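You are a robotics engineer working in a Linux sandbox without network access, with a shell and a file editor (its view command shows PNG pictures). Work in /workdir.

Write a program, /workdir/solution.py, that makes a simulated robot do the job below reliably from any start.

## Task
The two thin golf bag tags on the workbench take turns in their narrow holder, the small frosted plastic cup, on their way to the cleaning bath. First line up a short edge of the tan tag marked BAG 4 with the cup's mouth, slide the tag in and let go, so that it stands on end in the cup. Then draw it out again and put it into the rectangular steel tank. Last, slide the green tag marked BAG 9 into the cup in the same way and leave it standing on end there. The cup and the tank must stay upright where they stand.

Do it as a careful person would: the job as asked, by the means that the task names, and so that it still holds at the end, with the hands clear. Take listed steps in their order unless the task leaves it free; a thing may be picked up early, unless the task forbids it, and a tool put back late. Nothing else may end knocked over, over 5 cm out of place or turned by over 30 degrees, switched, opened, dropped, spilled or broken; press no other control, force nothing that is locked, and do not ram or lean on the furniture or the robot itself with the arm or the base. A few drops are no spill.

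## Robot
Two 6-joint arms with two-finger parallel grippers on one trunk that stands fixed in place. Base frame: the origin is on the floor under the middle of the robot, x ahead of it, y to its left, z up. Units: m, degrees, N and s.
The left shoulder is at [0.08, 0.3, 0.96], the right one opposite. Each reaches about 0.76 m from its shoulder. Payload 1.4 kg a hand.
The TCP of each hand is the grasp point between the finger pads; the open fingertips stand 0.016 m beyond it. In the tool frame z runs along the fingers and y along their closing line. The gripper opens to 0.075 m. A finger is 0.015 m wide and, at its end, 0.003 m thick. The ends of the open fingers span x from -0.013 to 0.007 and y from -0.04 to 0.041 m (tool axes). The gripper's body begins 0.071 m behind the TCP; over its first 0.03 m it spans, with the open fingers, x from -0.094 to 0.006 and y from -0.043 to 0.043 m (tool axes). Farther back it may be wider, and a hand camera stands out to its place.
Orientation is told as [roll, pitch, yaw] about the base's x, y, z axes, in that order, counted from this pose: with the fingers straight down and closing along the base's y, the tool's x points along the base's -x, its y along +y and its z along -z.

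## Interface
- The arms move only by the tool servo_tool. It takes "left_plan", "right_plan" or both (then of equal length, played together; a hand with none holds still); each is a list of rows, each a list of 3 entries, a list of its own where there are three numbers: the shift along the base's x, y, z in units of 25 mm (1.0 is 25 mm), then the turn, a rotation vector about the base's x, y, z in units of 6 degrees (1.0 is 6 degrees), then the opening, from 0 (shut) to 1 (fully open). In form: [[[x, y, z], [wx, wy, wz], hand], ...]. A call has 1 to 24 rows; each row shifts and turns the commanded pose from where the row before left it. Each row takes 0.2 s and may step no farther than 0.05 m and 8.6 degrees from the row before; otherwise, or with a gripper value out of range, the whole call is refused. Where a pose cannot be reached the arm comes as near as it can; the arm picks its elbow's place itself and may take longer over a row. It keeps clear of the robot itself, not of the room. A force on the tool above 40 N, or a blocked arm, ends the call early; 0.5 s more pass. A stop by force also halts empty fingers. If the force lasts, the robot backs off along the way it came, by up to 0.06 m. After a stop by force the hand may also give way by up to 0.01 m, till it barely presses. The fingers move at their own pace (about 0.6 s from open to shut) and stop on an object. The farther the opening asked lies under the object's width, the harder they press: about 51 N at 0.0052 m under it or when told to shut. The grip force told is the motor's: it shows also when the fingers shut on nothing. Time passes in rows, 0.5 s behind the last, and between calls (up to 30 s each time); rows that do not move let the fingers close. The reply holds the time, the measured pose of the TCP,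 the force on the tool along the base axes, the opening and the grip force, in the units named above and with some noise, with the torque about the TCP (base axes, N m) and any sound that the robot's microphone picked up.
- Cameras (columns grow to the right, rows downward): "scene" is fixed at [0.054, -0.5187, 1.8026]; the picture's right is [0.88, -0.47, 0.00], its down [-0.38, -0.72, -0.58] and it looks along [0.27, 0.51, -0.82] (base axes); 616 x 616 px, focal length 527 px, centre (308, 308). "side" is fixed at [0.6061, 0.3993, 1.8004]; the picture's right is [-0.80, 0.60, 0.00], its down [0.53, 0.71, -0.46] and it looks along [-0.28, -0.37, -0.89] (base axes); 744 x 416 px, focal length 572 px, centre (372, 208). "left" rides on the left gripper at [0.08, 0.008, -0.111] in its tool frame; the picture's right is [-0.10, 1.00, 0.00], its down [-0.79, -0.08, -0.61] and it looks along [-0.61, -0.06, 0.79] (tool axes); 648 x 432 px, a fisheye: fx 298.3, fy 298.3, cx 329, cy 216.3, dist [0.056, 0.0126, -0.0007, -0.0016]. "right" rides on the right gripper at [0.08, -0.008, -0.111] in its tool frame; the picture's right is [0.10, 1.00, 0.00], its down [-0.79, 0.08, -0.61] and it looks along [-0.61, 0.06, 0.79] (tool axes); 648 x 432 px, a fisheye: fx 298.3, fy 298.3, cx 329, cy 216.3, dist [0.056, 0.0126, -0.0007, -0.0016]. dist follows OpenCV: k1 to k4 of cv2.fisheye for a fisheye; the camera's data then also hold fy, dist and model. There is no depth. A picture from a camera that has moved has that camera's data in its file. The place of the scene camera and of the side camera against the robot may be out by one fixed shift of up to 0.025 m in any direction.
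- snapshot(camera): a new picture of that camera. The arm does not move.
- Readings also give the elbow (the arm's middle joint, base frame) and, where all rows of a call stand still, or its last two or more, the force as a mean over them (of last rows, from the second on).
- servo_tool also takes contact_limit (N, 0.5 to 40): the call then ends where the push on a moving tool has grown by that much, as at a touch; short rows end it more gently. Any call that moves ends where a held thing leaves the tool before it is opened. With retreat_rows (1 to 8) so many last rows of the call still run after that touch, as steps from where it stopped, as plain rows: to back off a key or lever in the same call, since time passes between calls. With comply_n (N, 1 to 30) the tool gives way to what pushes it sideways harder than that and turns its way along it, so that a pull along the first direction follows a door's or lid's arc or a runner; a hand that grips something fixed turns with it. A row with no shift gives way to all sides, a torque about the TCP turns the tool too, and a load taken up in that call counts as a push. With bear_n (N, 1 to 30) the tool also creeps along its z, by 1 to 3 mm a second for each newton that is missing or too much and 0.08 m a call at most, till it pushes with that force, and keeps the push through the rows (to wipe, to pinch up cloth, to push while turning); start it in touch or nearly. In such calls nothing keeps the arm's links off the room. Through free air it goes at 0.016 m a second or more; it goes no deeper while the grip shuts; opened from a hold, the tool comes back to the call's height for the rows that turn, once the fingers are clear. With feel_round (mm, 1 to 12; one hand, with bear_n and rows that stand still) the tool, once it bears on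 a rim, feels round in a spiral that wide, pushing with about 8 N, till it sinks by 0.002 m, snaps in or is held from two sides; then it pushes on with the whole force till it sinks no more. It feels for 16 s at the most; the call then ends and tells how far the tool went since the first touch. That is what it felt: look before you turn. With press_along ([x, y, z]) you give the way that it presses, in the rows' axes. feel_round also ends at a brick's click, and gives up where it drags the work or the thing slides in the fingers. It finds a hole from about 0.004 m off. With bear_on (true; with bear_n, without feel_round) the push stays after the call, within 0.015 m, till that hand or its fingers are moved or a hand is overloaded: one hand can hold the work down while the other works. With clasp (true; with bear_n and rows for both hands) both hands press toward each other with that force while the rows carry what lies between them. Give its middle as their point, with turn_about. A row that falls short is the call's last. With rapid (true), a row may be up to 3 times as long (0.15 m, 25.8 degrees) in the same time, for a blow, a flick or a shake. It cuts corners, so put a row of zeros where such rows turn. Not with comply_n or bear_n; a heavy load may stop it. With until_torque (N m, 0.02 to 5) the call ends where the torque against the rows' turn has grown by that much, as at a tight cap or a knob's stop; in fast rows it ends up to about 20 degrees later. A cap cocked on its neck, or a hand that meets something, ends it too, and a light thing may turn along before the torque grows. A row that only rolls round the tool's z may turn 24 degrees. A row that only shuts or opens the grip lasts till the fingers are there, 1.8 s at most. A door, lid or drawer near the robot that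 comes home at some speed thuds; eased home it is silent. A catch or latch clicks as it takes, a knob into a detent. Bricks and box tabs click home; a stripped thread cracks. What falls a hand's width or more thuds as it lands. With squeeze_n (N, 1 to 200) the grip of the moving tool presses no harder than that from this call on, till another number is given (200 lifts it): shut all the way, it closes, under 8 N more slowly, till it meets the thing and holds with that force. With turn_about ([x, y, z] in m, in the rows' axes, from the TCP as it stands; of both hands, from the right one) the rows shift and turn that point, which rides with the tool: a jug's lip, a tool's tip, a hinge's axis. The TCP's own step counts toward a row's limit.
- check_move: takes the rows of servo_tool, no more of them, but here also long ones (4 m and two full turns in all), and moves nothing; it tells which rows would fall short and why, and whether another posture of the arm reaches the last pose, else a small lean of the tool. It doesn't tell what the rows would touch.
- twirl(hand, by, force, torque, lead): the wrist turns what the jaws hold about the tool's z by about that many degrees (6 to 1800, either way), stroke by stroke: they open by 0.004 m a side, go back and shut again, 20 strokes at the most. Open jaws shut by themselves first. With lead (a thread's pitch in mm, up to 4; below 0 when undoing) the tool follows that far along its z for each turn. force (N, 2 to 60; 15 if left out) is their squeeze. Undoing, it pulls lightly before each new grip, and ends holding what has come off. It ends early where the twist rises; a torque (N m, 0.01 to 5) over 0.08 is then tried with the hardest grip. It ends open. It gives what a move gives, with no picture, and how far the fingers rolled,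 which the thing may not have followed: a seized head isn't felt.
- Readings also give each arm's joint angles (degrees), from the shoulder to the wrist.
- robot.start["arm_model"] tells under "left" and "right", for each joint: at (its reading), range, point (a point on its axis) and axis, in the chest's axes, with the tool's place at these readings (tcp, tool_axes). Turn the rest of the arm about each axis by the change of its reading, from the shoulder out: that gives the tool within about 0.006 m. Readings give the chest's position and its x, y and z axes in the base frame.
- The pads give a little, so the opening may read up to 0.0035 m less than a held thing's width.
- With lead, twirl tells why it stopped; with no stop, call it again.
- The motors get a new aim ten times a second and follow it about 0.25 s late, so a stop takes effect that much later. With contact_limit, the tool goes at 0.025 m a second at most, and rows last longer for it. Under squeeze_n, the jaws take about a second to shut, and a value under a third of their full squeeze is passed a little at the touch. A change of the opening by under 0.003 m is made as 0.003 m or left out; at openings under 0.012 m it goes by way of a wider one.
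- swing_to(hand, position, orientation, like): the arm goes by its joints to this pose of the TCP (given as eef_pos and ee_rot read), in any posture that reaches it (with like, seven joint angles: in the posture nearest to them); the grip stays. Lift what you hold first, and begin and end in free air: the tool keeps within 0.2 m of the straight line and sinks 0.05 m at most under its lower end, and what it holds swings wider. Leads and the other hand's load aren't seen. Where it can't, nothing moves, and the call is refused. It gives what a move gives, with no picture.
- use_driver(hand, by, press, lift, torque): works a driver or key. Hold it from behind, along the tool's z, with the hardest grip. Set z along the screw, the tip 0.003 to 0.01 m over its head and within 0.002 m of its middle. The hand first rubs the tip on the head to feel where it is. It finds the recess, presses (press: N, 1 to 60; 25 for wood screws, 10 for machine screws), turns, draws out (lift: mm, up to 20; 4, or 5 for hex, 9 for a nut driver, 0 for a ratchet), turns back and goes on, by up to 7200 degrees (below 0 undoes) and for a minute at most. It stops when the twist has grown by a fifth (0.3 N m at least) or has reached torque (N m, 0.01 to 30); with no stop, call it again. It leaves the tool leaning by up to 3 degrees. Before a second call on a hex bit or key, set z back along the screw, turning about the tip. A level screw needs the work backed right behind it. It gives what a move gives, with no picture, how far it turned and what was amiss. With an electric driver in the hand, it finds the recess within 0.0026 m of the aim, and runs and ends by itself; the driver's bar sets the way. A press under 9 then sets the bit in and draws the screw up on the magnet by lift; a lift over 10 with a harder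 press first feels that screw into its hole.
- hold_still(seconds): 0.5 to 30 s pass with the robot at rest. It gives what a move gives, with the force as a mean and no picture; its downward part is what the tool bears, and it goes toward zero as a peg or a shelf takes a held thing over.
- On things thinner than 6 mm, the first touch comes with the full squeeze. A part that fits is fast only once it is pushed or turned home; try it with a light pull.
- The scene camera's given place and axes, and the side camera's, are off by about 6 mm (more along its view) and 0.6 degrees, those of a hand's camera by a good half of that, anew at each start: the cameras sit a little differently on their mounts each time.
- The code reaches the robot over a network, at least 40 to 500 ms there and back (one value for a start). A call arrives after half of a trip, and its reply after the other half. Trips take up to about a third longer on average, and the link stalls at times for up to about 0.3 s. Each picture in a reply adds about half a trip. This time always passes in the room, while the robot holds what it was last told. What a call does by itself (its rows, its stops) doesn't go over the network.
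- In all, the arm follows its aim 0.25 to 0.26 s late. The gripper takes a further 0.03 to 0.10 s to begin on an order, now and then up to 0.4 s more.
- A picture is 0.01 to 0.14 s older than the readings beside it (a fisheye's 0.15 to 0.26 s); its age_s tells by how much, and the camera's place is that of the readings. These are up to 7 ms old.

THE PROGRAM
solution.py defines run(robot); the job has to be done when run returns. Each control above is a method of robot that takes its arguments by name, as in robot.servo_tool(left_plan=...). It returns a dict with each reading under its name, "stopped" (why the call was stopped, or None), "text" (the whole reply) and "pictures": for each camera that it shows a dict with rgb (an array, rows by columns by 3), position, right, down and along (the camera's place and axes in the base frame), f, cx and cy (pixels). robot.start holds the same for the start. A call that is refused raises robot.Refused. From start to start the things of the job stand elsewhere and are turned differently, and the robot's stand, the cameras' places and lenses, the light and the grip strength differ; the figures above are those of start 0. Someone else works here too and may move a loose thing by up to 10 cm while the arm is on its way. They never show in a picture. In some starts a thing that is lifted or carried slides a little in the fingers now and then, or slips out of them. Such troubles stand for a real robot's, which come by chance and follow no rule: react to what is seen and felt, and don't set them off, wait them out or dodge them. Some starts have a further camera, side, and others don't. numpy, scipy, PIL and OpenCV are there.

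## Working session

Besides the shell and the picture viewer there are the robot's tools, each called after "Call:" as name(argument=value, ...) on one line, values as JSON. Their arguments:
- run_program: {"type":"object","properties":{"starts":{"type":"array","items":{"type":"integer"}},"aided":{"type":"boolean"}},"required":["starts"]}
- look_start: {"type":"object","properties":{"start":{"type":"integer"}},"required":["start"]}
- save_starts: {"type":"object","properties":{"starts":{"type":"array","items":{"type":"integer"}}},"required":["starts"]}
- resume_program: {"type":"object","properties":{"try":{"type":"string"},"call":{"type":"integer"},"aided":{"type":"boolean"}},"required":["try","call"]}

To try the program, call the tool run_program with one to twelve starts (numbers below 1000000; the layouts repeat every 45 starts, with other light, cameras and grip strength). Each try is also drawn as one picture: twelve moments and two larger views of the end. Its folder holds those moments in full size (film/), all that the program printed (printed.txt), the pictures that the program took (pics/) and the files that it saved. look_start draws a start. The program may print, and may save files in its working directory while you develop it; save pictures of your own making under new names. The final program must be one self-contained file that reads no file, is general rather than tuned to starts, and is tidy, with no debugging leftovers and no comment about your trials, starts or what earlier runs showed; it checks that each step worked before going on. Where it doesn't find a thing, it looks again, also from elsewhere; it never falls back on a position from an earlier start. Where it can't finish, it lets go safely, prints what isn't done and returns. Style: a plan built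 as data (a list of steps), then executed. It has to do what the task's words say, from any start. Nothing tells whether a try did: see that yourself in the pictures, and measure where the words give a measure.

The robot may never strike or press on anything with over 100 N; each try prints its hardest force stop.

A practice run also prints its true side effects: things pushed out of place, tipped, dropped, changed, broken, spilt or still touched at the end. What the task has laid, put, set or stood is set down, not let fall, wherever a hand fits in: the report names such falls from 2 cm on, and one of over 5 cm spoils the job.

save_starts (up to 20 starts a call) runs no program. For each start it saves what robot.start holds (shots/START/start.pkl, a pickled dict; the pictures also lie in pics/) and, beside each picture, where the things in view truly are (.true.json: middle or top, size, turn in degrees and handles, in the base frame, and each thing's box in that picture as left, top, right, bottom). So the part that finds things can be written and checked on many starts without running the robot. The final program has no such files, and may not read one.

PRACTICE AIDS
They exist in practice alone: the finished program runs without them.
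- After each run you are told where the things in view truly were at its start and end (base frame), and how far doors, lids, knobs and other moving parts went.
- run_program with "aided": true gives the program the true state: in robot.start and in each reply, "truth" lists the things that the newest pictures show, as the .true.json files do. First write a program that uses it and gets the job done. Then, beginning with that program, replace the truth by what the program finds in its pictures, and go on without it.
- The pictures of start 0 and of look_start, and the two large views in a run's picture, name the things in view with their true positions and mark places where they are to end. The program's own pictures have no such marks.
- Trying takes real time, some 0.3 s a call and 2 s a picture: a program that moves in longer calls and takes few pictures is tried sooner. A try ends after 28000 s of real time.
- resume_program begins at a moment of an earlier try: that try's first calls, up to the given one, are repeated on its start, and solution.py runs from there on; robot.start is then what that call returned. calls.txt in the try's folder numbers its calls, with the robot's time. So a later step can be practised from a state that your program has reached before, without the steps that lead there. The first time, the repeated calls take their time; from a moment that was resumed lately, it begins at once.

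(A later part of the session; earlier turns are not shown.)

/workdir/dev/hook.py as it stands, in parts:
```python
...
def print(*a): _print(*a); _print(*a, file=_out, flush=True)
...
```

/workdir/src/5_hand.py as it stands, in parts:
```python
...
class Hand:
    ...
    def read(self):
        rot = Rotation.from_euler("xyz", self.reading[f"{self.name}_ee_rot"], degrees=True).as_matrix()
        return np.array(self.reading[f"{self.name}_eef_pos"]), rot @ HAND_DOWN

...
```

View /workdir/dev/v.png

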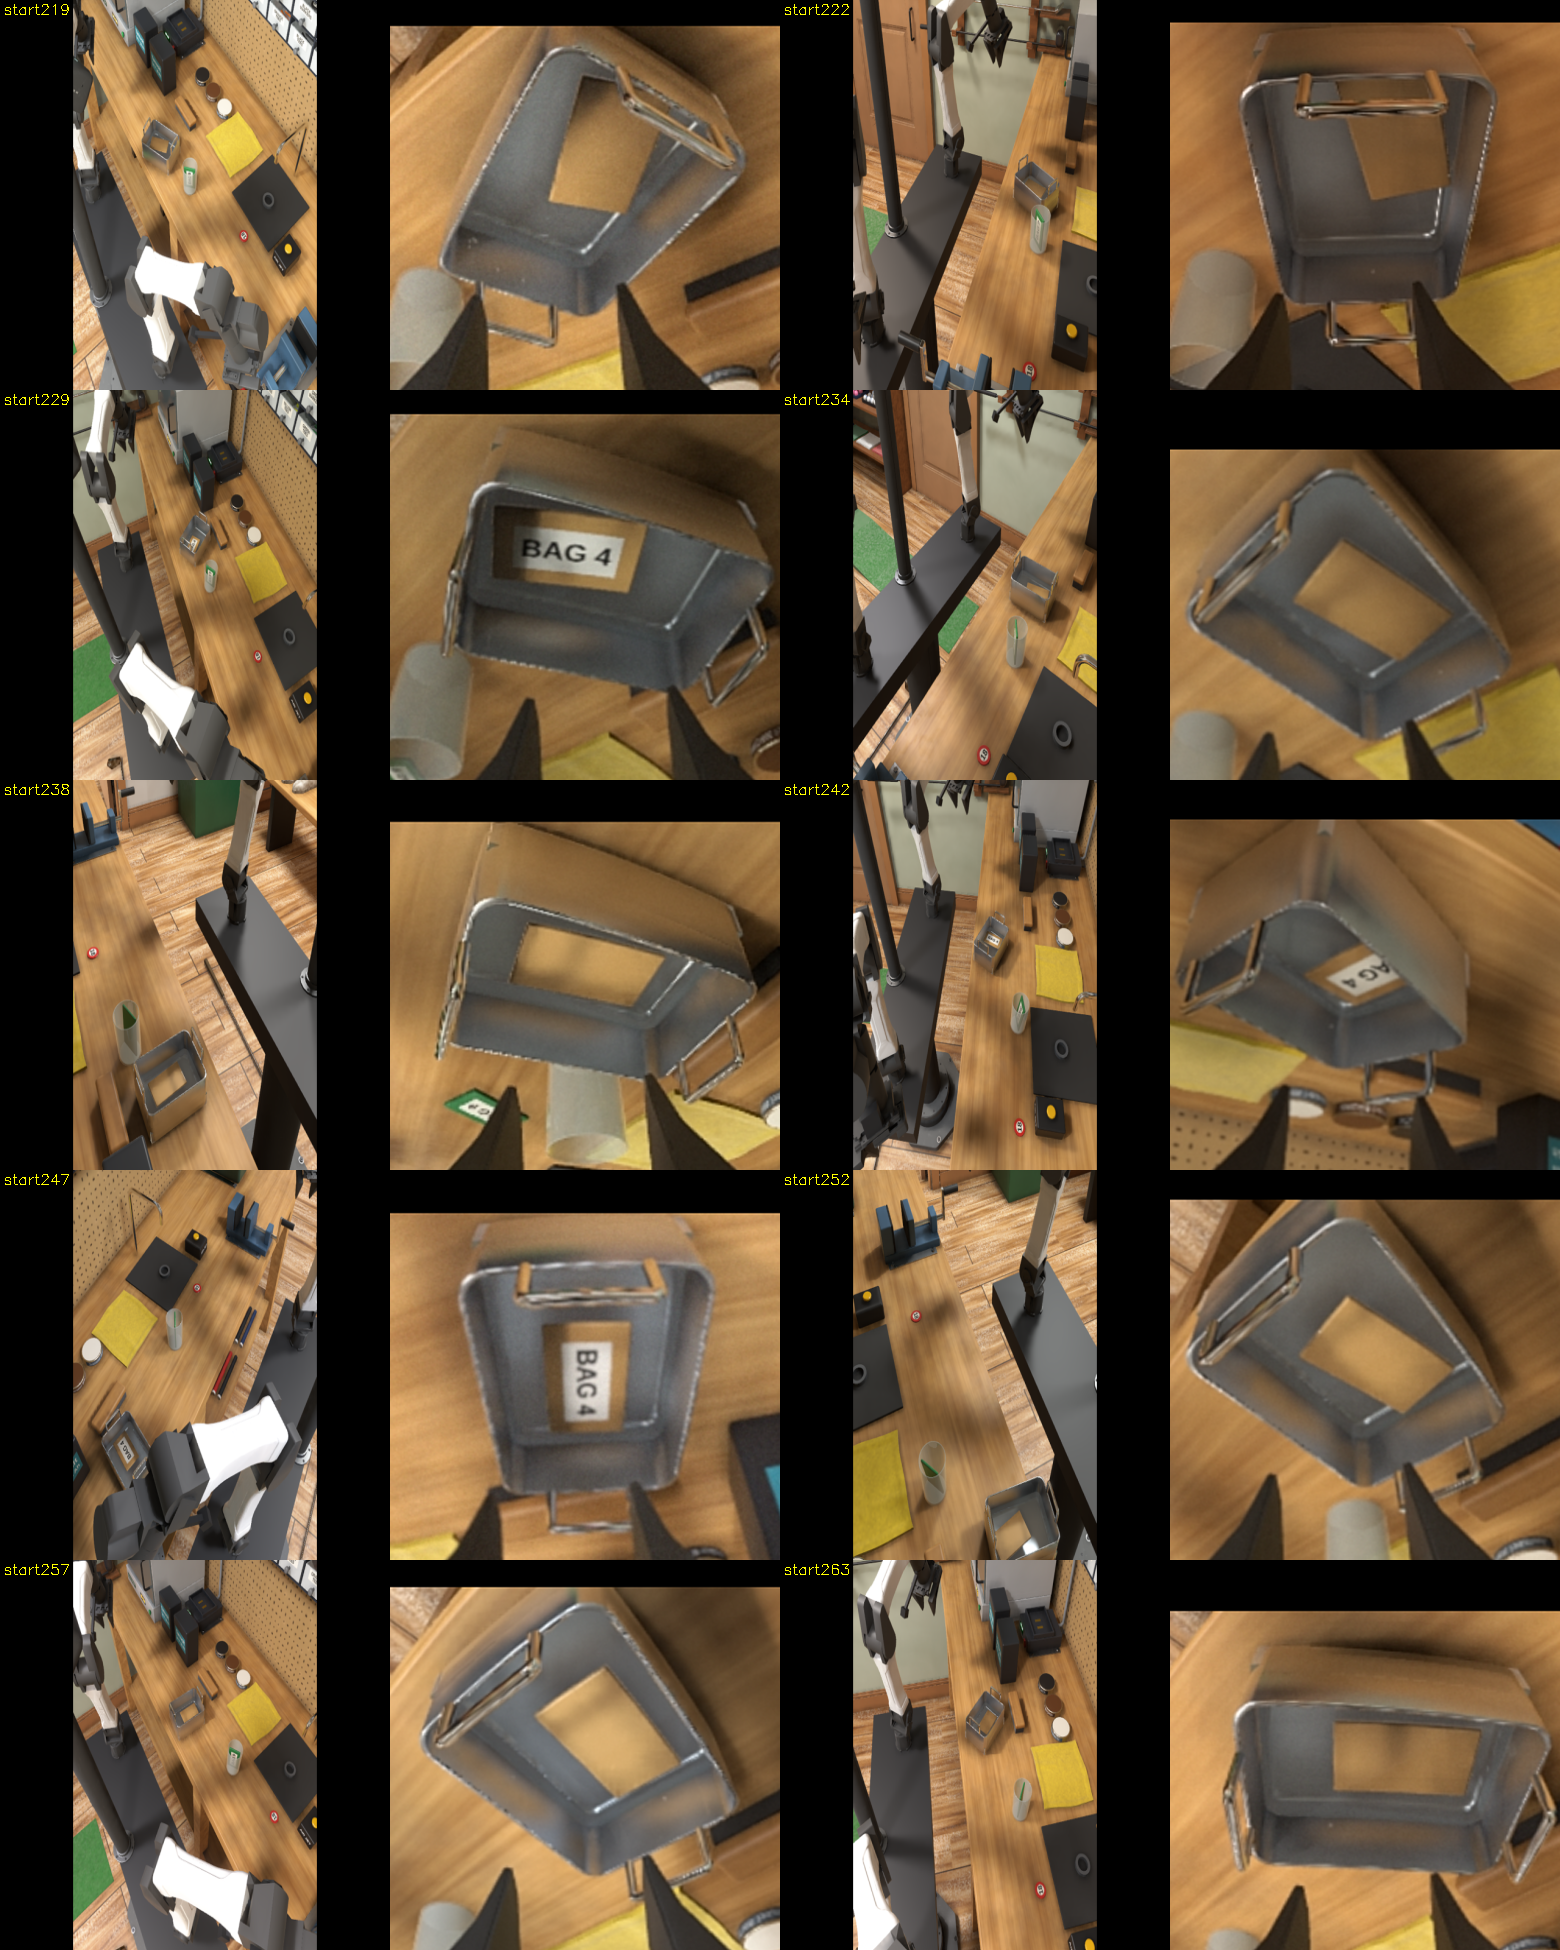

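```bash
cd /workdir && for f in runs/025_*/trace.txt; do echo "$(basename $(dirname $f)): findmin $(grep -h 'find cup\|find tank' $f | awk '{print $3":"$4}' | tr '\n' ' ') | fitmin $(grep -h 'fit_cup' $f | awk '{print $3}' | sort -n | head -2 | tr '\n' ' ') tank $(grep -h 'fit_tank' $f | awk '{print $3}' | tr '\n' ' ') | lower $(grep -h ' lower ' $f | sed 's/.*lower . //; s/ miss//' | tr -s ' ' | awk '{printf "%s ", $NF}') | $(grep -c '  ! ' $f)"; done; grep -n "tank is not seen" -B8 -A12 runs/025_start234/trace.txt | cut -c1-140 | grep -v "route gaps\|choose"
cat src/*.py > /tmp/final.py; python - <<'E'
import ast,re
s=open('/tmp/final.py').read();t=ast.parse(s)
print('lines',s.count('\n'),'long',[i+1 for i,l in enumerate(s.split('\n')) if len(l)>120])
names=set()
for n in ast.walk(t):
    if isinstance(n,(ast.FunctionDef,ast.ClassDef)): names.add(n.name)
    if isinstance(n,ast.Name) and isinstance(n.ctx,ast.Store): names.add(n.id)
    if isinstance(n,ast.Attribute) and isinstance(n.ctx,ast.Store): names.add(n.attr)
    if isinstance(n,ast.alias): names.add(n.asname or n.name)
print('once',[n for n in names if len(re.findall(r'\b'+n+r'\b',s))<2])
for f in ast.walk(t):
    if isinstance(f,ast.FunctionDef):
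        loads={n.id for n in ast.walk(f) if isinstance(n,ast.Name) and isinstance(n.ctx,ast.Load)}
        un=[a.arg for a in f.args.args if a.arg not in loads and a.arg!='self']+[n.id for n in ast.walk(f) if isinstance(n,ast.Name) and isinstance(n.ctx,ast.Store) and n.id not in loads and n.id!='_']
        if un: print(f.name,un)
print([l for l in s.split('\n') if 'print(' in l or 'open(' in l])
E
```

```text
025_start219: findmin cup:0.84 cup:0.88 tank:0.88 cup:0.86  | fitmin 0.85 0.86  tank 0.88  | lower 1.1] 0.6] 0.8] 0.4] -0.2]  | 0
025_start222: findmin cup:0.82 cup:0.81 tank:0.88 cup:0.82  | fitmin 0.80 0.82  tank 0.91  | lower 0.7] 0.9] 0.3] 0.7] ]  | 0
025_start229: findmin cup:0.82 cup:0.83 tank:0.85 cup:0.82  | fitmin 0.88 0.90  tank 0.90  | lower ] 0.5] 0.5] 0.8] 0.7]  | 0
025_start234: findmin cup:0.82 cup:0.76 tank:0.95 tank:0.82 cup:0.88  | fitmin 0.79 0.82  tank 0.38 0.86  | lower 0.1] 0.9] 1.1] 1.2] ]  | 0
025_start238: findmin cup:0.8 cup:0.79 tank:0.88 cup:0.85  | fitmin 0.82 0.86  tank 0.88  | lower 1.1] 1.1] 0.3] 0.8] 1.2]  | 1
025_start242: findmin cup:0.77 cup:0.81 tank:0.75 cup:0.82  | fitmin 0.83 0.83  tank 0.89  | lower 0.7] -1.5] 0.5] -0.1] 0.9]  | 0
025_start247: findmin cup:0.86 cup:0.77 tank:0.83 cup:0.85  | fitmin 0.85 0.88  tank 0.87  | lower -0.2] 0.2] 0.5] 0.4] 0.9]  | 0
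025_start252: findmin cup:0.83 cup:0.62 tank:0.9 cup:0.7  | fitmin 0.83 0.86  tank 0.79  | lower ] 0.9] 0.5] -0.8] 0.5]  | 0
025_start257: findmin cup:0.85 cup:0.77 tank:0.86 cup:0.8  | fitmin 0.82 0.83  tank 0.85  | lower 0.8] -0.1] -0.4] ] 1.1]  | 0
025_start263: findmin cup:0.84 cup:0.8 tank:0.88 cup:0.83  | fitmin 0.81 0.82  tank 0.94  | lower 0.2] 1.2] 0.4] 0.4] 0.3]  | 1
157-[100]   travel r [ 200. -520. 1130.] az -55 tilt 30 slack 5 miss [ 2.5 -2.4 -0.5]
158-[102]   survey {'green': (484, -142), 'cup': (468, 0), 'tank': (452, 199)}
161-[103]   travel l [ 458.   200.  1068.9] az 6 tilt 30 slack 22 miss [-1.5 -2.3  0.9]
162-[104]   move l [ 458.   200.  1048.9] miss [-1.7 -1.4 -2. ] [-0.1  0.5 -0.3] F [4.6, -2.0, 2.1]
163-[105]   grip [24.4  0.4 31.2] [ 74.5 -23.4  51.9] w 0.0041
164-[105]    fit_tank 0.38
165:  trouble: the tank is not seen under the hand
166-  stock tan faces at call 106
167-put the tan tag into the tank
169-[107]   travel r [ 200. -520. 1130.] az -55 tilt 30 slack 5 miss [ 2.4 -2.3 -0.5]
172-[108]   travel l [ 353.1  235.2 1089.6] az -24 tilt 30 slack 20 miss [-0.6  0.1 -0.4]
173-[110]   survey {'green': (484, -142), 'cup': (468, -1), 'tank': (428, 201)}
174-[111]   grip [24.4  0.4 31.2] [ 74.5 -23.4  51.9] w 0.0041
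175-[111]   find tank 0.95
176-[111]   learn tank [437.6 200.4 878.5] yaw 0 lean [-0.5 -0.5] off [ 0.   0.4  0.4  2.   0.6 -0.7]
lines 1779 long [779]
once ['run', '__add__']
['                print(f"  trouble: {trouble}")', '        print(step.title)', '    print("Not done: " + "; ".join(step.title for step in PLAN[number:]) if number < len(PLAN) else "Done.")']
```

```bash
cd /workdir && sed -n 125,190p src/1_geometry.py; grep -n "#" /tmp/final.py 2>/dev/null | grep -v "# -----" | cut -c1-20 | wc -l
```

```text
    return np.arange(-n, n + 1) * step


# ---------------------------------------------------------------- kinematics

SIDES = {"left": 1, "right": -1}
UPPER_ARM, FOREARM, WRIST_LINK, SHOULDER_OUT, ELBOW_ZERO = 0.264, 0.2522, 0.0741, 0.02, 13.8
WRIST_IN_TOOL = np.array([-0.044, 0.0, -0.1662])
JOINT_LOW = np.array([-140.0, -88.0, 17.0, -88.0, -88.0, -118.0])
JOINT_HIGH = np.array([140.0, 118.0, 175.0, 88.0, 88.0, 118.0])


def arm_base(hand):
    return np.array([0.06, 0.3 * SIDES[hand], 0.96])


def joints_for(hand, pose):
    """Inverse kinematics with the elbow up; the arm is left straight if it falls short."""
    position, rot = pose
    wrist = position + rot @ WRIST_IN_TOOL - arm_base(hand)
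    swing = azimuth(wrist)
    out, across = heading(swing), heading(swing + 90)
    fingers = rot[..., 2]
    pitch = np.arctan2(dot(fingers, out), -fingers[..., 2])
    reach = dot(wrist, out) - SHOULDER_OUT - WRIST_LINK * np.sin(pitch)
    rise = wrist[..., 2] + WRIST_LINK * np.cos(pitch)
    length = np.clip(np.hypot(reach, rise), 0.05, UPPER_ARM + FOREARM - 1e-9)
    at_shoulder = np.arccos((UPPER_ARM**2 + length**2 - FOREARM**2) / (2 * UPPER_ARM * length))
    at_elbow = np.arccos((UPPER_ARM**2 + FOREARM**2 - length**2) / (2 * UPPER_ARM * FOREARM))
    shoulder = np.degrees(np.arctan2(reach, rise) - at_shoulder)
    elbow = 180 - np.degrees(at_elbow) + ELBOW_ZERO
    hinge = out * np.cos(pitch)[..., None] + Z * np.sin(pitch)[..., None]
    return np.stack([swing, shoulder, elbow, 180 - np.degrees(pitch) - shoulder - elbow,
                     np.degrees(np.arcsin(np.clip(dot(fingers, across), -1, 1))),
                     np.degrees(np.arctan2(-dot(rot[..., 1], hinge), -dot(rot[..., 0], hinge)))], -1)


def slack(joints):
    """Degrees left to the nearest joint limit; 2 mm left to the stretched arm count as one."""
    stretch = (UPPER_ARM + FOREARM) * (1 - np.cos(np.radians(joints[..., 2] - ELBOW_ZERO) / 2))
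    return np.minimum(np.minimum(joints - JOINT_LOW, JOINT_HIGH - joints).min(-1), stretch / 0.002)


def forward(hand, joints):
    """Tool positions, tool rotations and points along the arm for rows of joint angles."""
    swing, shoulder, elbow, bend, yaw, roll = np.atleast_2d(joints).T
    out = heading(swing)

    def link(length, from_up):
        a = np.radians(from_up)[:, None]
        return length * (out * np.sin(a) + Z * np.cos(a))

    at_elbow = arm_base(hand) + SHOULDER_OUT * out + link(UPPER_ARM, shoulder)
    at_bend = at_elbow + link(FOREARM, shoulder + elbow - ELBOW_ZERO)
    down = shoulder + elbow + bend
    wrist = at_bend + link(WRIST_LINK, down)
    rot = turn(Z, swing) @ turn(Y, down - 180) @ turn(X, yaw) @ HAND_DOWN @ turn(Z, -roll)
    links = [at_elbow, (at_elbow + at_bend) / 2, at_bend, wrist, wrist + link(0.04, down - 90)]
    return wrist - rot @ WRIST_IN_TOOL, rot, np.stack(links, 1)

32
```

```bash
cd /workdir && ls src dev && cat src/*.py | awk 'length>120 {print NR": "$0}' && cat dev/ed.py && cat dev/ends.py && wc -l src/*.py
```

```text
dev:
backs.py
base.py
blank.pkl
blank.py
blank_fixed.pkl
build.sh
c1.png
c2.png
cam.py
chk.py
crop.py
e1.py
e2.py
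e3.py
e30.py
e31.py
e32.py
e33.py
ed.py
ends.py
hook.py
jl.py
kin.py
locates.pkl
m1.png
mont.py
moves.py
noside.py
o0.pkl
o0.txt
o1.txt
o2.txt
o30.pkl
pics.py
pre.py
r55_0.pkl
r55_1.pkl
r62_0.pkl
r62_1.pkl
r65_0.pkl
r65_1.pkl
replay.py
resume.py
room0.pkl
room1.pkl
room10.pkl
room11.pkl
room12.pkl
room13.pkl
room14.pkl
room15.pkl
room16.pkl
room17.pkl
room18.pkl
room19.pkl
room2.pkl
room20.pkl
room21.pkl
room22.pkl
room23.pkl
room24.pkl
room25.pkl
room26.pkl
room27.pkl
room28.pkl
room29.pkl
room3.pkl
room30.pkl
room31.pkl
room32.pkl
room33.pkl
room34.pkl
room35.pkl
room36.pkl
room37.pkl
room38.pkl
room39.pkl
room4.pkl
room40.pkl
room41.pkl
room42.pkl
room43.pkl
room44.pkl
room5.pkl
room6.pkl
room7.pkl
room8.pkl
room9.pkl
solution_011.py
src_011
src_013
src_016
src_020
src_021
summ.py
t1.py
t10.py
t11.py
t12.py
t13.py
t14.py
t15.py
t16.py
t17.py
t18.py
t19.py
t2.py
t20.py
t21.py
t22.py
t23.py
t24.py
t25.py
t26.py
t27.py
t28.py
t29.py
t3.py
t30.py
t31.py
t32.py
t33.py
t34.py
t35.py
t36.py
t37.py
t38.py
t39.py
t4.py
t40.py
t41.py
t42.py
t5.py
t50.py
t51.py
t52.py
t53.py
t54.py
t55.py
t56.py
t57.py
t58.py
t59.py
t6.py
t60.py
t61.py
t62.py
t63.py
t64.py
t65.py
t66.py
t67.py
t7.py
t8.py
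t9.py
tank.npy
tile.py
truth.py
v.png
v0.png
v1.png

src:
1_geometry.py
2_vision.py
3_finding.py
4_room.py
5_hand.py
6_planning.py
7_job.py
779:         agreeing = [camera for camera in poses if norm(poses[camera][0] - poses[clearest][0]) < 1.5 * FIXED_CAMERA_ERROR]
def sub(f,a,b):
    import glob
    f=glob.glob(f'/workdir/src/{f}_*.py')[0] if isinstance(f,int) else f
    s=open(f).read();assert s.count(a)==1,(f,a,s.count(a));open(f,'w').write(s.replace(a,b))
def between(f,a,b,new):
    import glob
    f=glob.glob(f'/workdir/src/{f}_*.py')[0]
    s=open(f).read();i=s.index(a);j=s.index(b,i) if b else len(s);open(f,'w').write(s[:i]+new+s[j:])
"""ends.py prefix first last -> dev/v.png: the last film frame of each try, and the look that checks the tank."""
exec(open('/workdir/dev/pre.py').read())
import re
ims=[]
for d in sorted(glob.glob(f'/workdir/runs/{sys.argv[1]}_start*'))[int(sys.argv[2]):int(sys.argv[3])]:
    rgb=lambda f:np.ascontiguousarray(cv2.imread(f)[:,:,::-1])
    st,T=truth_of(int(d.split('start')[-1])%45);tank=T['tank'][0]+.04*Z
    a=cv2.resize(rgb(sorted(glob.glob(d+'/film/*'))[-1]),(390,390),interpolation=cv2.INTER_AREA);cv2.putText(a,d.split('_')[-1],(3,14),0,.5,(255,255,0),1)
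    looks=[]
    for f in sorted(f for f in glob.glob(d+'/pics/*.png') if re.search(r'\d+_(left|right)\.png$',f))[2:]:
        J=json.load(open(f[:-3]+'json'));J=J.get('camera',J);to=tank-J['position']
        off=angle_between(to,np.array(J['along'])-.38*np.array(J['down']))
        if .21<norm(to)<.42 and off<16: looks.append((f,J))
    f,J=looks[-1];v=View({**J,'rgb':rgb(f)});ims+=[a,crop(v.picture['rgb'],v.project(tank),130,1.5)]
save_tiles(ims,4)
  184 src/1_geometry.py
  255 src/2_vision.py
  244 src/3_finding.py
  168 src/4_room.py
  287 src/5_hand.py
  252 src/6_planning.py
  389 src/7_job.py
 1779 total
```

```bash
cd /workdir && cat src/4_room.py
```

```text
# ---------------------------------------------------------------- what is known of the bench

WORK_AREA = np.array([0.5, -0.05, BENCH]), (0.26, 0.6)
MAP_CELL, MAP_CORNER, MAP_SHAPE = 0.01, np.array([0.1, -1.0]), (85, 185)
CLUTTER_HEIGHT = 0.16  # assumed for whatever is not known to be bare wood
FIXED_CAMERA_DOUBT = 0.012, 1.0
FIXED_CAMERA_ERROR = 0.06

TAG_POINTS = grid(span(TAG_LENGTH / 2, TAG_LENGTH / 6), span(TAG_WIDTH / 2, TAG_WIDTH / 4), [0])
TAG_CORNERS = grid([-1, 1], [-1, 1], [-1, 1]) * [TAG_LENGTH, TAG_WIDTH, TAG_THICK] / 2
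HULLS = {
    "tan": TAG_CORNERS,
    "green": TAG_CORNERS,
    "cup": np.vstack([CUP_RIM * heading(np.arange(0, 360, 30.0)) + z * Z for z in (0, CUP_HEIGHT)]),
    "tank": grid([-TANK_LENGTH / 2, TANK_LENGTH / 2], [-TANK_WIDTH / 2, TANK_WIDTH / 2], [0, TANK_HANDLES]),
}


def outside(*excess):
    """Signed distance to a box, from how far a point lies beyond each pair of its faces."""
    excess = np.stack(np.broadcast_arrays(*excess), -1)
    return norm(np.maximum(excess, 0)) + np.minimum(excess.max(-1), 0)


def distance_to(name, pose, points, hollow=False):
    x, y, z = np.moveaxis((points - pose[0]) @ pose[1], -1, 0)
    if name == "cup":
        return outside(np.hypot(x, y) - CUP_RIM - CUP_WALL / 2, z - CUP_HEIGHT)
    if name in TAGS:
        return outside(abs(x) - TAG_LENGTH / 2, abs(y) - TAG_WIDTH / 2, abs(z) - TAG_THICK / 2)
    beyond = outside(abs(x) - TANK_LENGTH / 2 + 0.014, abs(y) - TANK_WIDTH / 2 + 0.014) - 0.014
    walls = outside(abs(beyond + 0.0015) - 0.0015 if hollow else beyond, z - TANK_HEIGHT)
    return np.minimum(walls, outside(abs(abs(x) - TANK_LENGTH / 2) - 0.003, abs(y) - 0.028, z - TANK_HANDLES))


def upright(pose):
    return pose[0], align(pose[1][:, 2], Z) @ pose[1]


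def on_bench(view, name, pose):
    """Slide a thing along the line of sight till it stands on the bench."""
    middle = place(pose, HULLS[name].mean(0))
    level = BENCH + (TAG_THICK / 2 if name in TAGS else 0)
    ray = middle - view.pose[0]
    return upright(shifted(pose, ray * (level - pose[0][2]) / ray[2]))


class Room:
    """The things' poses, and the parts of the bench that were seen to be bare."""

    def __init__(self, robot):
        self.robot = robot
        self.cameras = [name for name in ("scene", "side") if name in robot.start["pictures"]]
        self.things = {}
        self.overturned = set()  # the tags that may lie face down
        self.sightings = {camera: {} for camera in self.cameras}
        self.offsets = {}
        self.anchored = False
        self.bare = {}
        self.clutter = np.zeros(MAP_SHAPE)
        self.front = WORK_AREA[0][0]  # the bench is known to reach at least this far towards the robot

    def area_of(self, name, reach=0.14):
        if name not in self.things:
            return WORK_AREA
        return np.append(self.things[name][0][:2], BENCH), (reach, reach)

    def survey(self, names, pictures=None):
        """Look for things with the fixed cameras; returns the names of those that were seen."""
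        pictures = pictures or {camera: self.robot.snapshot(camera=camera)["pictures"][camera]
                                for camera in self.cameras}
        views = {camera: View(pictures[camera]) for camera in self.cameras}
        seen = []
        for name in names:
            found = {camera: find(view, name, self.area_of(name), FIXED_CAMERA_DOUBT) for camera, view in views.items()}
            poses = {camera: on_bench(views[camera], name, pair[0]) for camera, pair in found.items() if pair}
            if name in TAGS:
                poses = {camera: pose for camera, pose in poses.items()
                         if not self.in_tank(pose[0] + self.offsets.get(camera, 0))}
            if poses:
                self.adopt(name, poses, max(poses, key=lambda camera: found[camera][1]))
                seen.append(name)
        for camera, view in views.items():
            self.map_bare_wood(camera, view)
        self.map_clutter()
        if not self.anchored:
            self.front = min([WORK_AREA[0][0]] + [pose[0][0] for pose in self.things.values()])
        return seen

    def in_tank(self, point):
        return "tank" in self.things and distance_to("tank", self.things["tank"], point) < 0

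    def adopt(self, name, poses, clearest):
        """Take a thing's pose from the cameras that agree with the clearest one."""
        agreeing = [camera for camera in poses if norm(poses[camera][0] - poses[clearest][0]) < 1.5 * FIXED_CAMERA_ERROR]
        places = [poses[camera][0] + self.offsets[camera] for camera in agreeing if camera in self.offsets]
        middle = np.mean(places or [poses[camera][0] for camera in agreeing], 0)
        if name in self.things and norm(middle - self.things[name][0]) > 0.02:
            self.forget_sightings(name)
        self.things[name] = middle, poses[clearest][1]
        for camera in agreeing:
            self.sightings[camera][name] = poses[camera]
            self.offsets.setdefault(camera, middle - poses[camera][0])

    def forget_sightings(self, name):
        for sightings in self.sightings.values():
            sightings.pop(name, None)

    def forget(self, name):
        self.things.pop(name, None)
        self.forget_sightings(name)

    def anchor(self, name, pose, fresh=False):
        """A hand has measured a thing: move all that the fixed cameras told along with it.

        Unless they have just seen it too, a large shift means that the thing itself was moved.
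        """
        shift = (pose[0] - self.things[name][0]) * [1, 1, 0]
        if norm(shift) < (FIXED_CAMERA_ERROR if fresh or not self.anchored else 0.02):
            self.things = {other: shifted(old, shift) for other, old in self.things.items()}
            self.offsets = {camera: offset + shift for camera, offset in self.offsets.items()}
            self.front += shift[0]
            self.anchored = True
            self.map_clutter()
        else:
            self.forget_sightings(name)
        self.things[name] = pose

    def map_bare_wood(self, camera, view):
        cells = np.append(MAP_CORNER, BENCH) + MAP_CELL * grid(*map(np.arange, MAP_SHAPE), [0])
        pixels = view.project(cells)
        red, green, blue = (sample(image, pixels) + 8 for image in (view.red, view.green, view.blue))
        colour = np.stack([red, np.log(red / green), np.log(green / blue)], -1)
        in_sight = view.sees(pixels)
        warm = in_sight & (colour > [80, 0.12, 0.12]).all(1)
        red, warmth, yellowness = (colour / (np.median(colour[warm], 0) if warm.any() else np.inf)).T
        wood = (red > 0.4) & (warmth > 0.5) & (yellowness > 0.4) & (yellowness < 2 * warmth)
        for name, pose in self.sightings[camera].items():
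            view.cover(place(pose, HULLS[name]), int(0.008 / view.pixel_size(pose[0])))
        self.bare[camera] = self.bare.get(camera, False) | in_sight & (wood | ~view.sees(pixels))

    def map_clutter(self):
        bare = np.zeros(MAP_SHAPE, bool)
        for camera, wood in self.bare.items():
            cells = np.rint(self.offsets.get(camera, Z)[:2] / MAP_CELL).astype(int)
            bare |= np.roll(wood.reshape(MAP_SHAPE), cells, (0, 1))
        self.clutter = np.clip(2.5 * gaussian_filter(1.0 - bare, 1.5) - 0.25, 0, 1)

    def clutter_at(self, points):
        cells = (np.maximum(points[..., :2], [self.front, -np.inf]) - MAP_CORNER) / MAP_CELL
        return sample(self.clutter, cells[..., ::-1])

    def bare_places(self):
        """Points on the bench with bare wood all round them."""
        places = grid(self.front + np.arange(0.04, 0.2, 0.04), span(0.4, 0.04), [BENCH])
        clutter = self.clutter_at(places[:, None] + 0.05 * heading(np.arange(0, 360, 45))).max(1)
        return places[clutter <= np.percentile(clutter, 30)]

    def clearance(self, points, radii, ignore=(), hollow=False):
        """Least distance of rows of spheres to the known things."""
        gaps = [distance_to(name, pose, points, hollow) - radii
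                for name, pose in self.things.items() if name not in ignore]
        return np.min(gaps, (0, -1)) if gaps else np.ones(points.shape[:-2])

    def intrusion(self, points, radii):
        """How deep rows of spheres may reach into unknown things."""
        return np.max(np.maximum(BENCH + CLUTTER_HEIGHT + radii - points[..., 2], 0) * self.clutter_at(points), -1)
```

```bash
cd /workdir && cat src/7_job.py
```

```text
# ---------------------------------------------------------------- the job

HAND_CAMERA_DOUBT = 0.015, 4.0
MOST_FALL = 0.019
MOST_SETBACKS = 24
LOOKS = (0.25, 0), (0.33, 0), (0.22, 45), (0.25, -45)  # distances from a thing, and turns round it
WHERE_TO_SEEK = {  # by where a tag was last
    "bench": ("bench", "cup"), "edges": ("bench", "cup"), "lost": ("cup", "bench"), "cup": ("cup", "bench"),
    "faces": ("cup", "tank", "bench"), "tank": ("tank", "bench", "cup")}


class Job:
    """The steps of the job. Each one checks its result and raises Trouble if it isn't right."""

    def __init__(self, robot):
        self.room = Room(robot)
        self.hands = [Hand(robot, self.room, name) for name in SIDES]
        self.hand = None  # the one at work; the other is parked
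        self.where = dict.fromkeys((*TAGS, "cup", "tank"), "bench")
        self.missed = set()  # the things that the last close look did not show
        self.room.survey(self.where, robot.start["pictures"])

    @property
    def holder(self):
        return next((hand for hand in self.hands if hand.tag), None)

    def use(self, hand):
        for other in self.hands:
            if other is not hand:
                other.park()
        self.hand = hand
        return hand

    # finding

    def survey(self):
        return self.room.survey([name for name, where in self.where.items() if where == "bench"])

    def require(self, *names):
        """Make sure that it is known roughly where these things are."""
        for name in names:
            if name not in self.room.things and not self.search(name):
                raise Trouble(f"{called(name)} is nowhere to be seen")

    def search(self, name):
        """Look for a thing on the bench: at once, with the arms out of the way, then with the hands' cameras."""
        room, last = self.room, (self.hand.pose[0] if self.hand else WORK_AREA[0])
        if room.survey([name]):
            return True
        self.use(None)
        if room.survey([name]):
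            return True
        room.overturned |= {name} & set(TAGS)
        spots = grid(room.front + np.array([0.03, 0.16]), span(0.36, 0.18), [BENCH])
        for spot in sorted(spots, key=lambda spot: norm(spot - last)):
            hand = self.use(self.hands[0] if spot[1] > 0 else self.hands[1])
            hand.travel(plan_look(hand, spot, 0.3))
            view = hand.look()
            found = find(view, name, (spot, (0.16, 0.2)), HAND_CAMERA_DOUBT, name in room.overturned)
            if found and not room.in_tank(found[0][0]):
                room.things[name] = hand.learn(name, found[0], view)
                return True
        return False

    def locate(self, name, near=None):
        """Measure a thing from free air with the working hand's camera; returns the view."""
        hand, room = self.hand, self.room
        for distance, swerve in LOOKS:
            hand.travel(plan_look(hand, place(room.things[name], HULLS[name].mean(0)), distance, near, swerve))
            fresh = name in self.survey()
            view = hand.look()
            found = find(view, name, room.area_of(name), HAND_CAMERA_DOUBT, name in room.overturned)
            if found:
                room.anchor(name, hand.learn(name, found[0], view), fresh)
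                return view
        room.forget(name)
        if name in TAGS:
            self.where[name] = "lost"
        raise Trouble(f"{called(name)} is not where it was seen")

    def confirm(self, name):
        """See whether a thing is still in its place; with the hand's camera too if it was missed there."""
        if name in self.missed:
            self.locate(name)
        else:
            self.survey()

    def glimpse(self, name, off):
        """Measure a thing again from close by; returns the view, or None if it doesn't show the thing."""
        view = self.hand.look()
        found = refit(view, name, self.room.things[name], off, name in self.room.overturned)
        if not found:
            self.missed.add(name)
            return None
        self.room.anchor(name, self.hand.learn(name, found[0], view))
        self.missed.discard(name)
        return view

    def measure(self, name, off):
        view = self.glimpse(name, off)
        if not view:
            raise Trouble(f"{called(name)} is not seen under the hand")
        return view

    def seen_in_cup(self, name, view):
        found = find_tag_in_cup(view, name, self.room.things["cup"])
        if found:
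            self.room.things[name] = found[0]
        return bool(found)

    def is_in(self, name, vessel, near=None):
        """Look into the cup or the tank for a tag, from three sides if need be."""
        self.require(vessel)
        middle = self.room.things[vessel][0]
        nearest = min(self.hands, key=lambda hand: norm(middle - arm_base(hand.name)))
        for hand, aside in ((self.hand or nearest, -30), (self.hand or nearest, 40), (nearest, 0)):
            self.use(hand)
            steep = hand_rotation(azimuth(middle - arm_base(hand.name)) + aside, 0)
            view, near = self.locate(vessel, steep if near is None else near), None
            if vessel == "cup" and self.seen_in_cup(name, view):
                return True
            if vessel == "tank" and tag_share_of_tank(view, self.room.things[vessel]) > 0.12:
                return True
        return False

    def take_stock(self, name):
        """After trouble: get the hands clear and find out where a tag is."""
        if self.hand:
            self.hand.mishaps.append(self.hand.joints)
        for hand in self.hands:
            hand.withdraw()
        if self.holder:
            return
        self.room.forget(name)
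        for where in WHERE_TO_SEEK[self.where[name]]:
            if self.search(name) if where == "bench" else self.is_in(name, where):
                self.where[name] = where
                return
        raise Trouble(f"{called(name)} is nowhere to be seen")

    # the steps

    def pick_up(self, name):
        """Get a tag off the bench, held so that it can go deep into the cup."""
        for _ in range(4):
            self.require("cup", "tank")
            if self.holder:
                hand = self.use(self.holder)
                hand.look()
                onward = onward_costs(self.hands, name)
                cost = best_insertion(hand, hand.grip, later_costs(self.hands, name))[0]
                if (hand.grip_seen and CUP_HEIGHT - FLOOR - insertion_depth(hand.grip) < MOST_FALL
                        and cost < min(onward.values()) + 4 * DETOUR_COST):
                    return
                self.set_down(plan_set_down(hand, onward))
            self.require(name)
            self.pinch(name)
        raise Trouble(f"the {name} tag can't be taken by its end")

    def pinch(self, name):
        room, looked = self.room, []
        while True:
            hand, tag, hold, opening = plan_pinch(self.hands, name, onward_costs(self.hands, name), self.hand)
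            self.use(hand).opening = opening
            if hand in looked[-1:] or len(looked) > 2:
                break
            self.locate(name)
            looked.append(hand)
        room.things[name] = tag
        hand.travel(shifted(compose(tag, hold), 0.05 * Z))
        for height, nudges in ((0.018, 1), (0.007, 2), (-0.0025, 0)):
            self.measure(name, 0.025 if height > 0.01 else 0.012)
            hand.move(shifted(compose(room.things[name], hold), height * Z), nudges=nudges)
        hand.set_opening(0)
        if not TAG_WIDTH - 0.004 < hand.width < opening - 0.004:
            raise Trouble(f"the fingers missed the {name} tag")
        self.take(name, "edges")
        hand.shift(0.045 * Z)

    def take(self, name, by):
        self.hand.hold(name, self.room.things[name])
        self.room.forget(name)
        self.where[name] = by

    def set_down(self, tag):
        hand, name = self.hand, self.hand.tag

        def lowered(height):
            pose = compose(tag, resting_hold(hand.grip))
            lowest = place(compose(pose, hand.grip), TAG_CORNERS)[:, 2].min()
            return shifted(pose, (height + max(BENCH - lowest, 0)) * Z)

        hand.travel(lowered(0.04))
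        hand.look()
        hand.move(lowered(0.008), nudges=0)
        hand.move(lowered(-0.003), nudges=0)
        self.room.things[name] = tag
        self.where[name] = "bench"
        hand.let_go(min(hand.width + 0.014, FULL_OPENING))
        hand.shift(0.05 * Z)

    def sight_cup(self, view, towards, height, share, within):
        """Measure the cup past the held tag, from one place or another, till the hand is at that place."""
        hand, failed = self.hand, []

        def over(level):
            return over_cup(hand.grip, self.room.things["cup"], towards, level, *offset)

        while len(failed) < 3:
            offset = plan_sighting(hand, view, towards, height, share + 0.1 * len(failed), failed)
            hand.travel(over(0.018))
            for _ in range(4):
                hand.move(over(height), nudges=1)
                seen = self.glimpse("cup", within + 0.007)
                if not seen:
                    break
                if norm(over(height)[0] - hand.pose[0]) < within:
                    return seen
            failed.append(offset)
        raise Trouble("the cup is not seen under the hand")

    def line_up(self, towards):
        """Bring the tag's lower edge over the middle of the mouth, going by the rim on both sides of it."""
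        hand, things, across = self.hand, self.room.things, heading(towards + 90)
        for _ in range(4):
            hand.move(over_cup(hand.grip, things["cup"], towards, 0.006))
            seen, share = fit_cup(hand.look(), things["cup"], [0.0025] * 3 + [0.8] * 3, 0.005)
            if share > 0.25:
                aside = dot(place(seen, CUP_HEIGHT * Z) - things["cup"][0], across)
                things["cup"] = shifted(things["cup"], aside * across)
            miss = place(compose(hand.pose, hand.grip), -TAG_LENGTH / 2 * X) - things["cup"][0]
            if hand.grip_seen and norm(miss[:2]) < 0.004 and abs(dot(miss, across)) < 0.002:
                return
        raise Trouble(f"the {hand.tag} tag can't be lined up with the cup")

    def insert(self, name):
        """Hang the held tag over the cup's mouth, slide it in and let go."""
        self.require("cup", "tank")
        hand, room = self.use(self.holder), self.room

        def directions():
            return choose([best_insertion(hand, hand.grip, later_costs(self.hands, name))], "reach the cup")

        def over(height):
            return over_cup(hand.grip, room.things["cup"], towards, height)

        self.confirm("cup")
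        view = self.sight_cup(hand.look(), directions()[0], height=0.018, share=0.9, within=0.013)
        towards, release = directions()
        self.sight_cup(view, towards, height=0.006, share=0.42, within=0.0035)
        self.line_up(towards)
        deepest = insertion_depth(hand.grip)
        if not hand.lower(over(-0.008)) or hand.move(over(-0.04), pace=0.008, nudges=1)[2] > 0.01:
            raise Trouble(f"the {name} tag catches on the cup")
        for towards in sweep(towards, release):
            hand.move(over(0.014 - deepest), pace=0.008, nudges=0)
        if not hand.lower(over(-deepest)):
            raise Trouble(f"the {name} tag catches in the cup")
        self.where[name] = "cup"
        hand.let_go(TAG_WIDTH + 0.005)
        hand.rise()
        if not self.is_in(name, "cup", hand_rotation(towards, 20)):
            raise Trouble(f"the {name} tag is not seen in the cup")

    def draw(self, name):
        """Take the tag in the cup by its faces and lift it out."""
        room = self.room
        self.require("cup", "tank")
        hand, tilt, towards, _ = plan_draw(self.hands, room.things[name])
        self.use(hand).opening = DRAW_OPENING
        if not self.is_in(name, "cup", hand_rotation(towards, tilt)) or self.hand is not hand:
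            raise Trouble(f"the {hand.name} hand doesn't see the {name} tag in the cup")
        _, tilt, towards, out = plan_draw([hand], room.things[name])

        def straddling(depth):
            cup, across = room.things["cup"], heading(towards + 90)
            lean = dot(place(room.things[name], TAG_LENGTH / 2 * X) - cup[0], across) * across
            return shifted(draw_pose(cup, towards, tilt, depth), 0.6 * lean)

        first, *others = np.minimum([-0.035, -0.012, -0.006], lowest_view(hand, tilt))
        hand.travel(straddling(first))
        for depth, off in zip([*others, -0.006], (0.025, 0.012, 0.012)):
            self.seen_in_cup(name, self.measure("cup", off))
            hand.move(straddling(depth), pace=0.008)
        if not hand.lower(straddling(ENTRY_DEPTH)):
            raise Trouble("the fingers catch on the cup's mouth")
        cup = room.things["cup"]
        hand.set_opening(0.016)
        hand.move(draw_pose(cup, towards, tilt, DRAW_DEPTH), pace=0.005, nudges=1)
        hand.set_opening(0)
        if abs(hand.width - 0.004) > 0.0018:
            raise Trouble(f"the fingers missed the {name} tag")
        room.things[name] = standing_pose(cup[0] + FLOOR * Z, towards + 90)
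        self.take(name, "faces")
        for bearing, lift in [*((bearing, 0.04) for bearing in (towards, *sweep(towards, out))), (out, DRAW_LIFT)]:
            hand.move(shifted(draw_pose(cup, bearing, tilt, DRAW_DEPTH), lift * Z), nudges=0)

    def lay_flat(self, poses):
        """Stand the tag that hangs from the hand on a floor, and ease it over as far as there is room."""
        hand, (centred, standing, *leaning) = self.hand, poses
        hand.move(shifted(centred, 0.05 * Z), nudges=0)
        if hand.move(shifted(standing, 0.03 * Z), nudges=1)[2] > 0.015:
            raise Trouble(f"the {hand.tag} tag catches on something")
        hand.move(shifted(standing, -0.002 * Z), pace=0.008, nudges=0)
        hand.let_go(TIPPING[0][2])
        for pose, (_, _, opening) in zip(leaning, TIPPING):
            hand.opening = opening
            if norm(hand.move(pose, pace=0.005, nudges=0)) > 0.006:
                break
        hand.rise()

    def put_in_tank(self, name):
        self.require("tank")
        hand = self.use(self.holder)

        def plan(near=None):
            return plan_tipping(hand, place(self.room.things["tank"], TANK_PLACES), near)

        self.confirm("tank")
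        centred = plan()[0]
        hand.travel(shifted(centred, TANK_APPROACH * Z))
        hand.move(shifted(centred, 0.08 * Z), nudges=0)
        self.measure("tank", 0.024)
        self.lay_flat(plan(centred[1]))
        self.where[name] = "tank"
        if not self.is_in(name, "tank"):
            raise Trouble(f"the {name} tag is not seen in the tank")

    def finish(self):
        """Put down what is still held, and take both hands out of the way."""
        for hand in self.hands:
            hand.withdraw()
        if self.holder:
            hand = self.use(self.holder)
            if self.where[hand.tag] == "edges":
                self.set_down(plan_set_down(hand, {hand: 0}))
            else:
                poses = plan_tipping(hand, self.room.bare_places())
                hand.travel(shifted(poses[0], TANK_APPROACH * Z))
                self.lay_flat(poses)
        self.use(None)


def called(name):
    return f"the {name} tag" if name in TAGS else f"the {name}"


Step = namedtuple("Step", "title action tag starts_from")

PLAN = [
    Step("pick up the tan tag", Job.pick_up, "tan", ("bench", "edges")),
    Step("stand the tan tag in the cup", Job.insert, "tan", ("edges",)),
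    Step("draw the tan tag out of the cup", Job.draw, "tan", ("cup",)),
    Step("put the tan tag into the tank", Job.put_in_tank, "tan", ("faces",)),
    Step("pick up the green tag", Job.pick_up, "green", ("bench", "edges")),
    Step("stand the green tag in the cup", Job.insert, "green", ("edges",)),
]


def step_for(tag, where):
    """The number of the first step that takes a tag on from where it is."""
    own = [number for number, step in enumerate(PLAN) if step.tag == tag]
    return next((number for number in own if where in PLAN[number].starts_from), own[-1] + 1)


def run(robot):
    def succeeds(action, *arguments, tries=1):
        for _ in range(tries):
            try:
                action(*arguments)
                return True
            except (Trouble, robot.Refused, np.linalg.LinAlgError) as trouble:
                print(f"  trouble: {trouble}")
        return False

    job = Job(robot)
    number = setbacks = 0
    while number < len(PLAN):
        step = PLAN[number]
        print(step.title)
        if succeeds(step.action, job, step.tag):
            number += 1
        elif setbacks < MOST_SETBACKS and succeeds(job.take_stock, step.tag, tries=3):
            number, setbacks = step_for(step.tag, job.where[step.tag]), setbacks + 1
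        else:
            break
    succeeds(job.finish, tries=3)
    print("Not done: " + "; ".join(step.title for step in PLAN[number:]) if number < len(PLAN) else "Done.")
```

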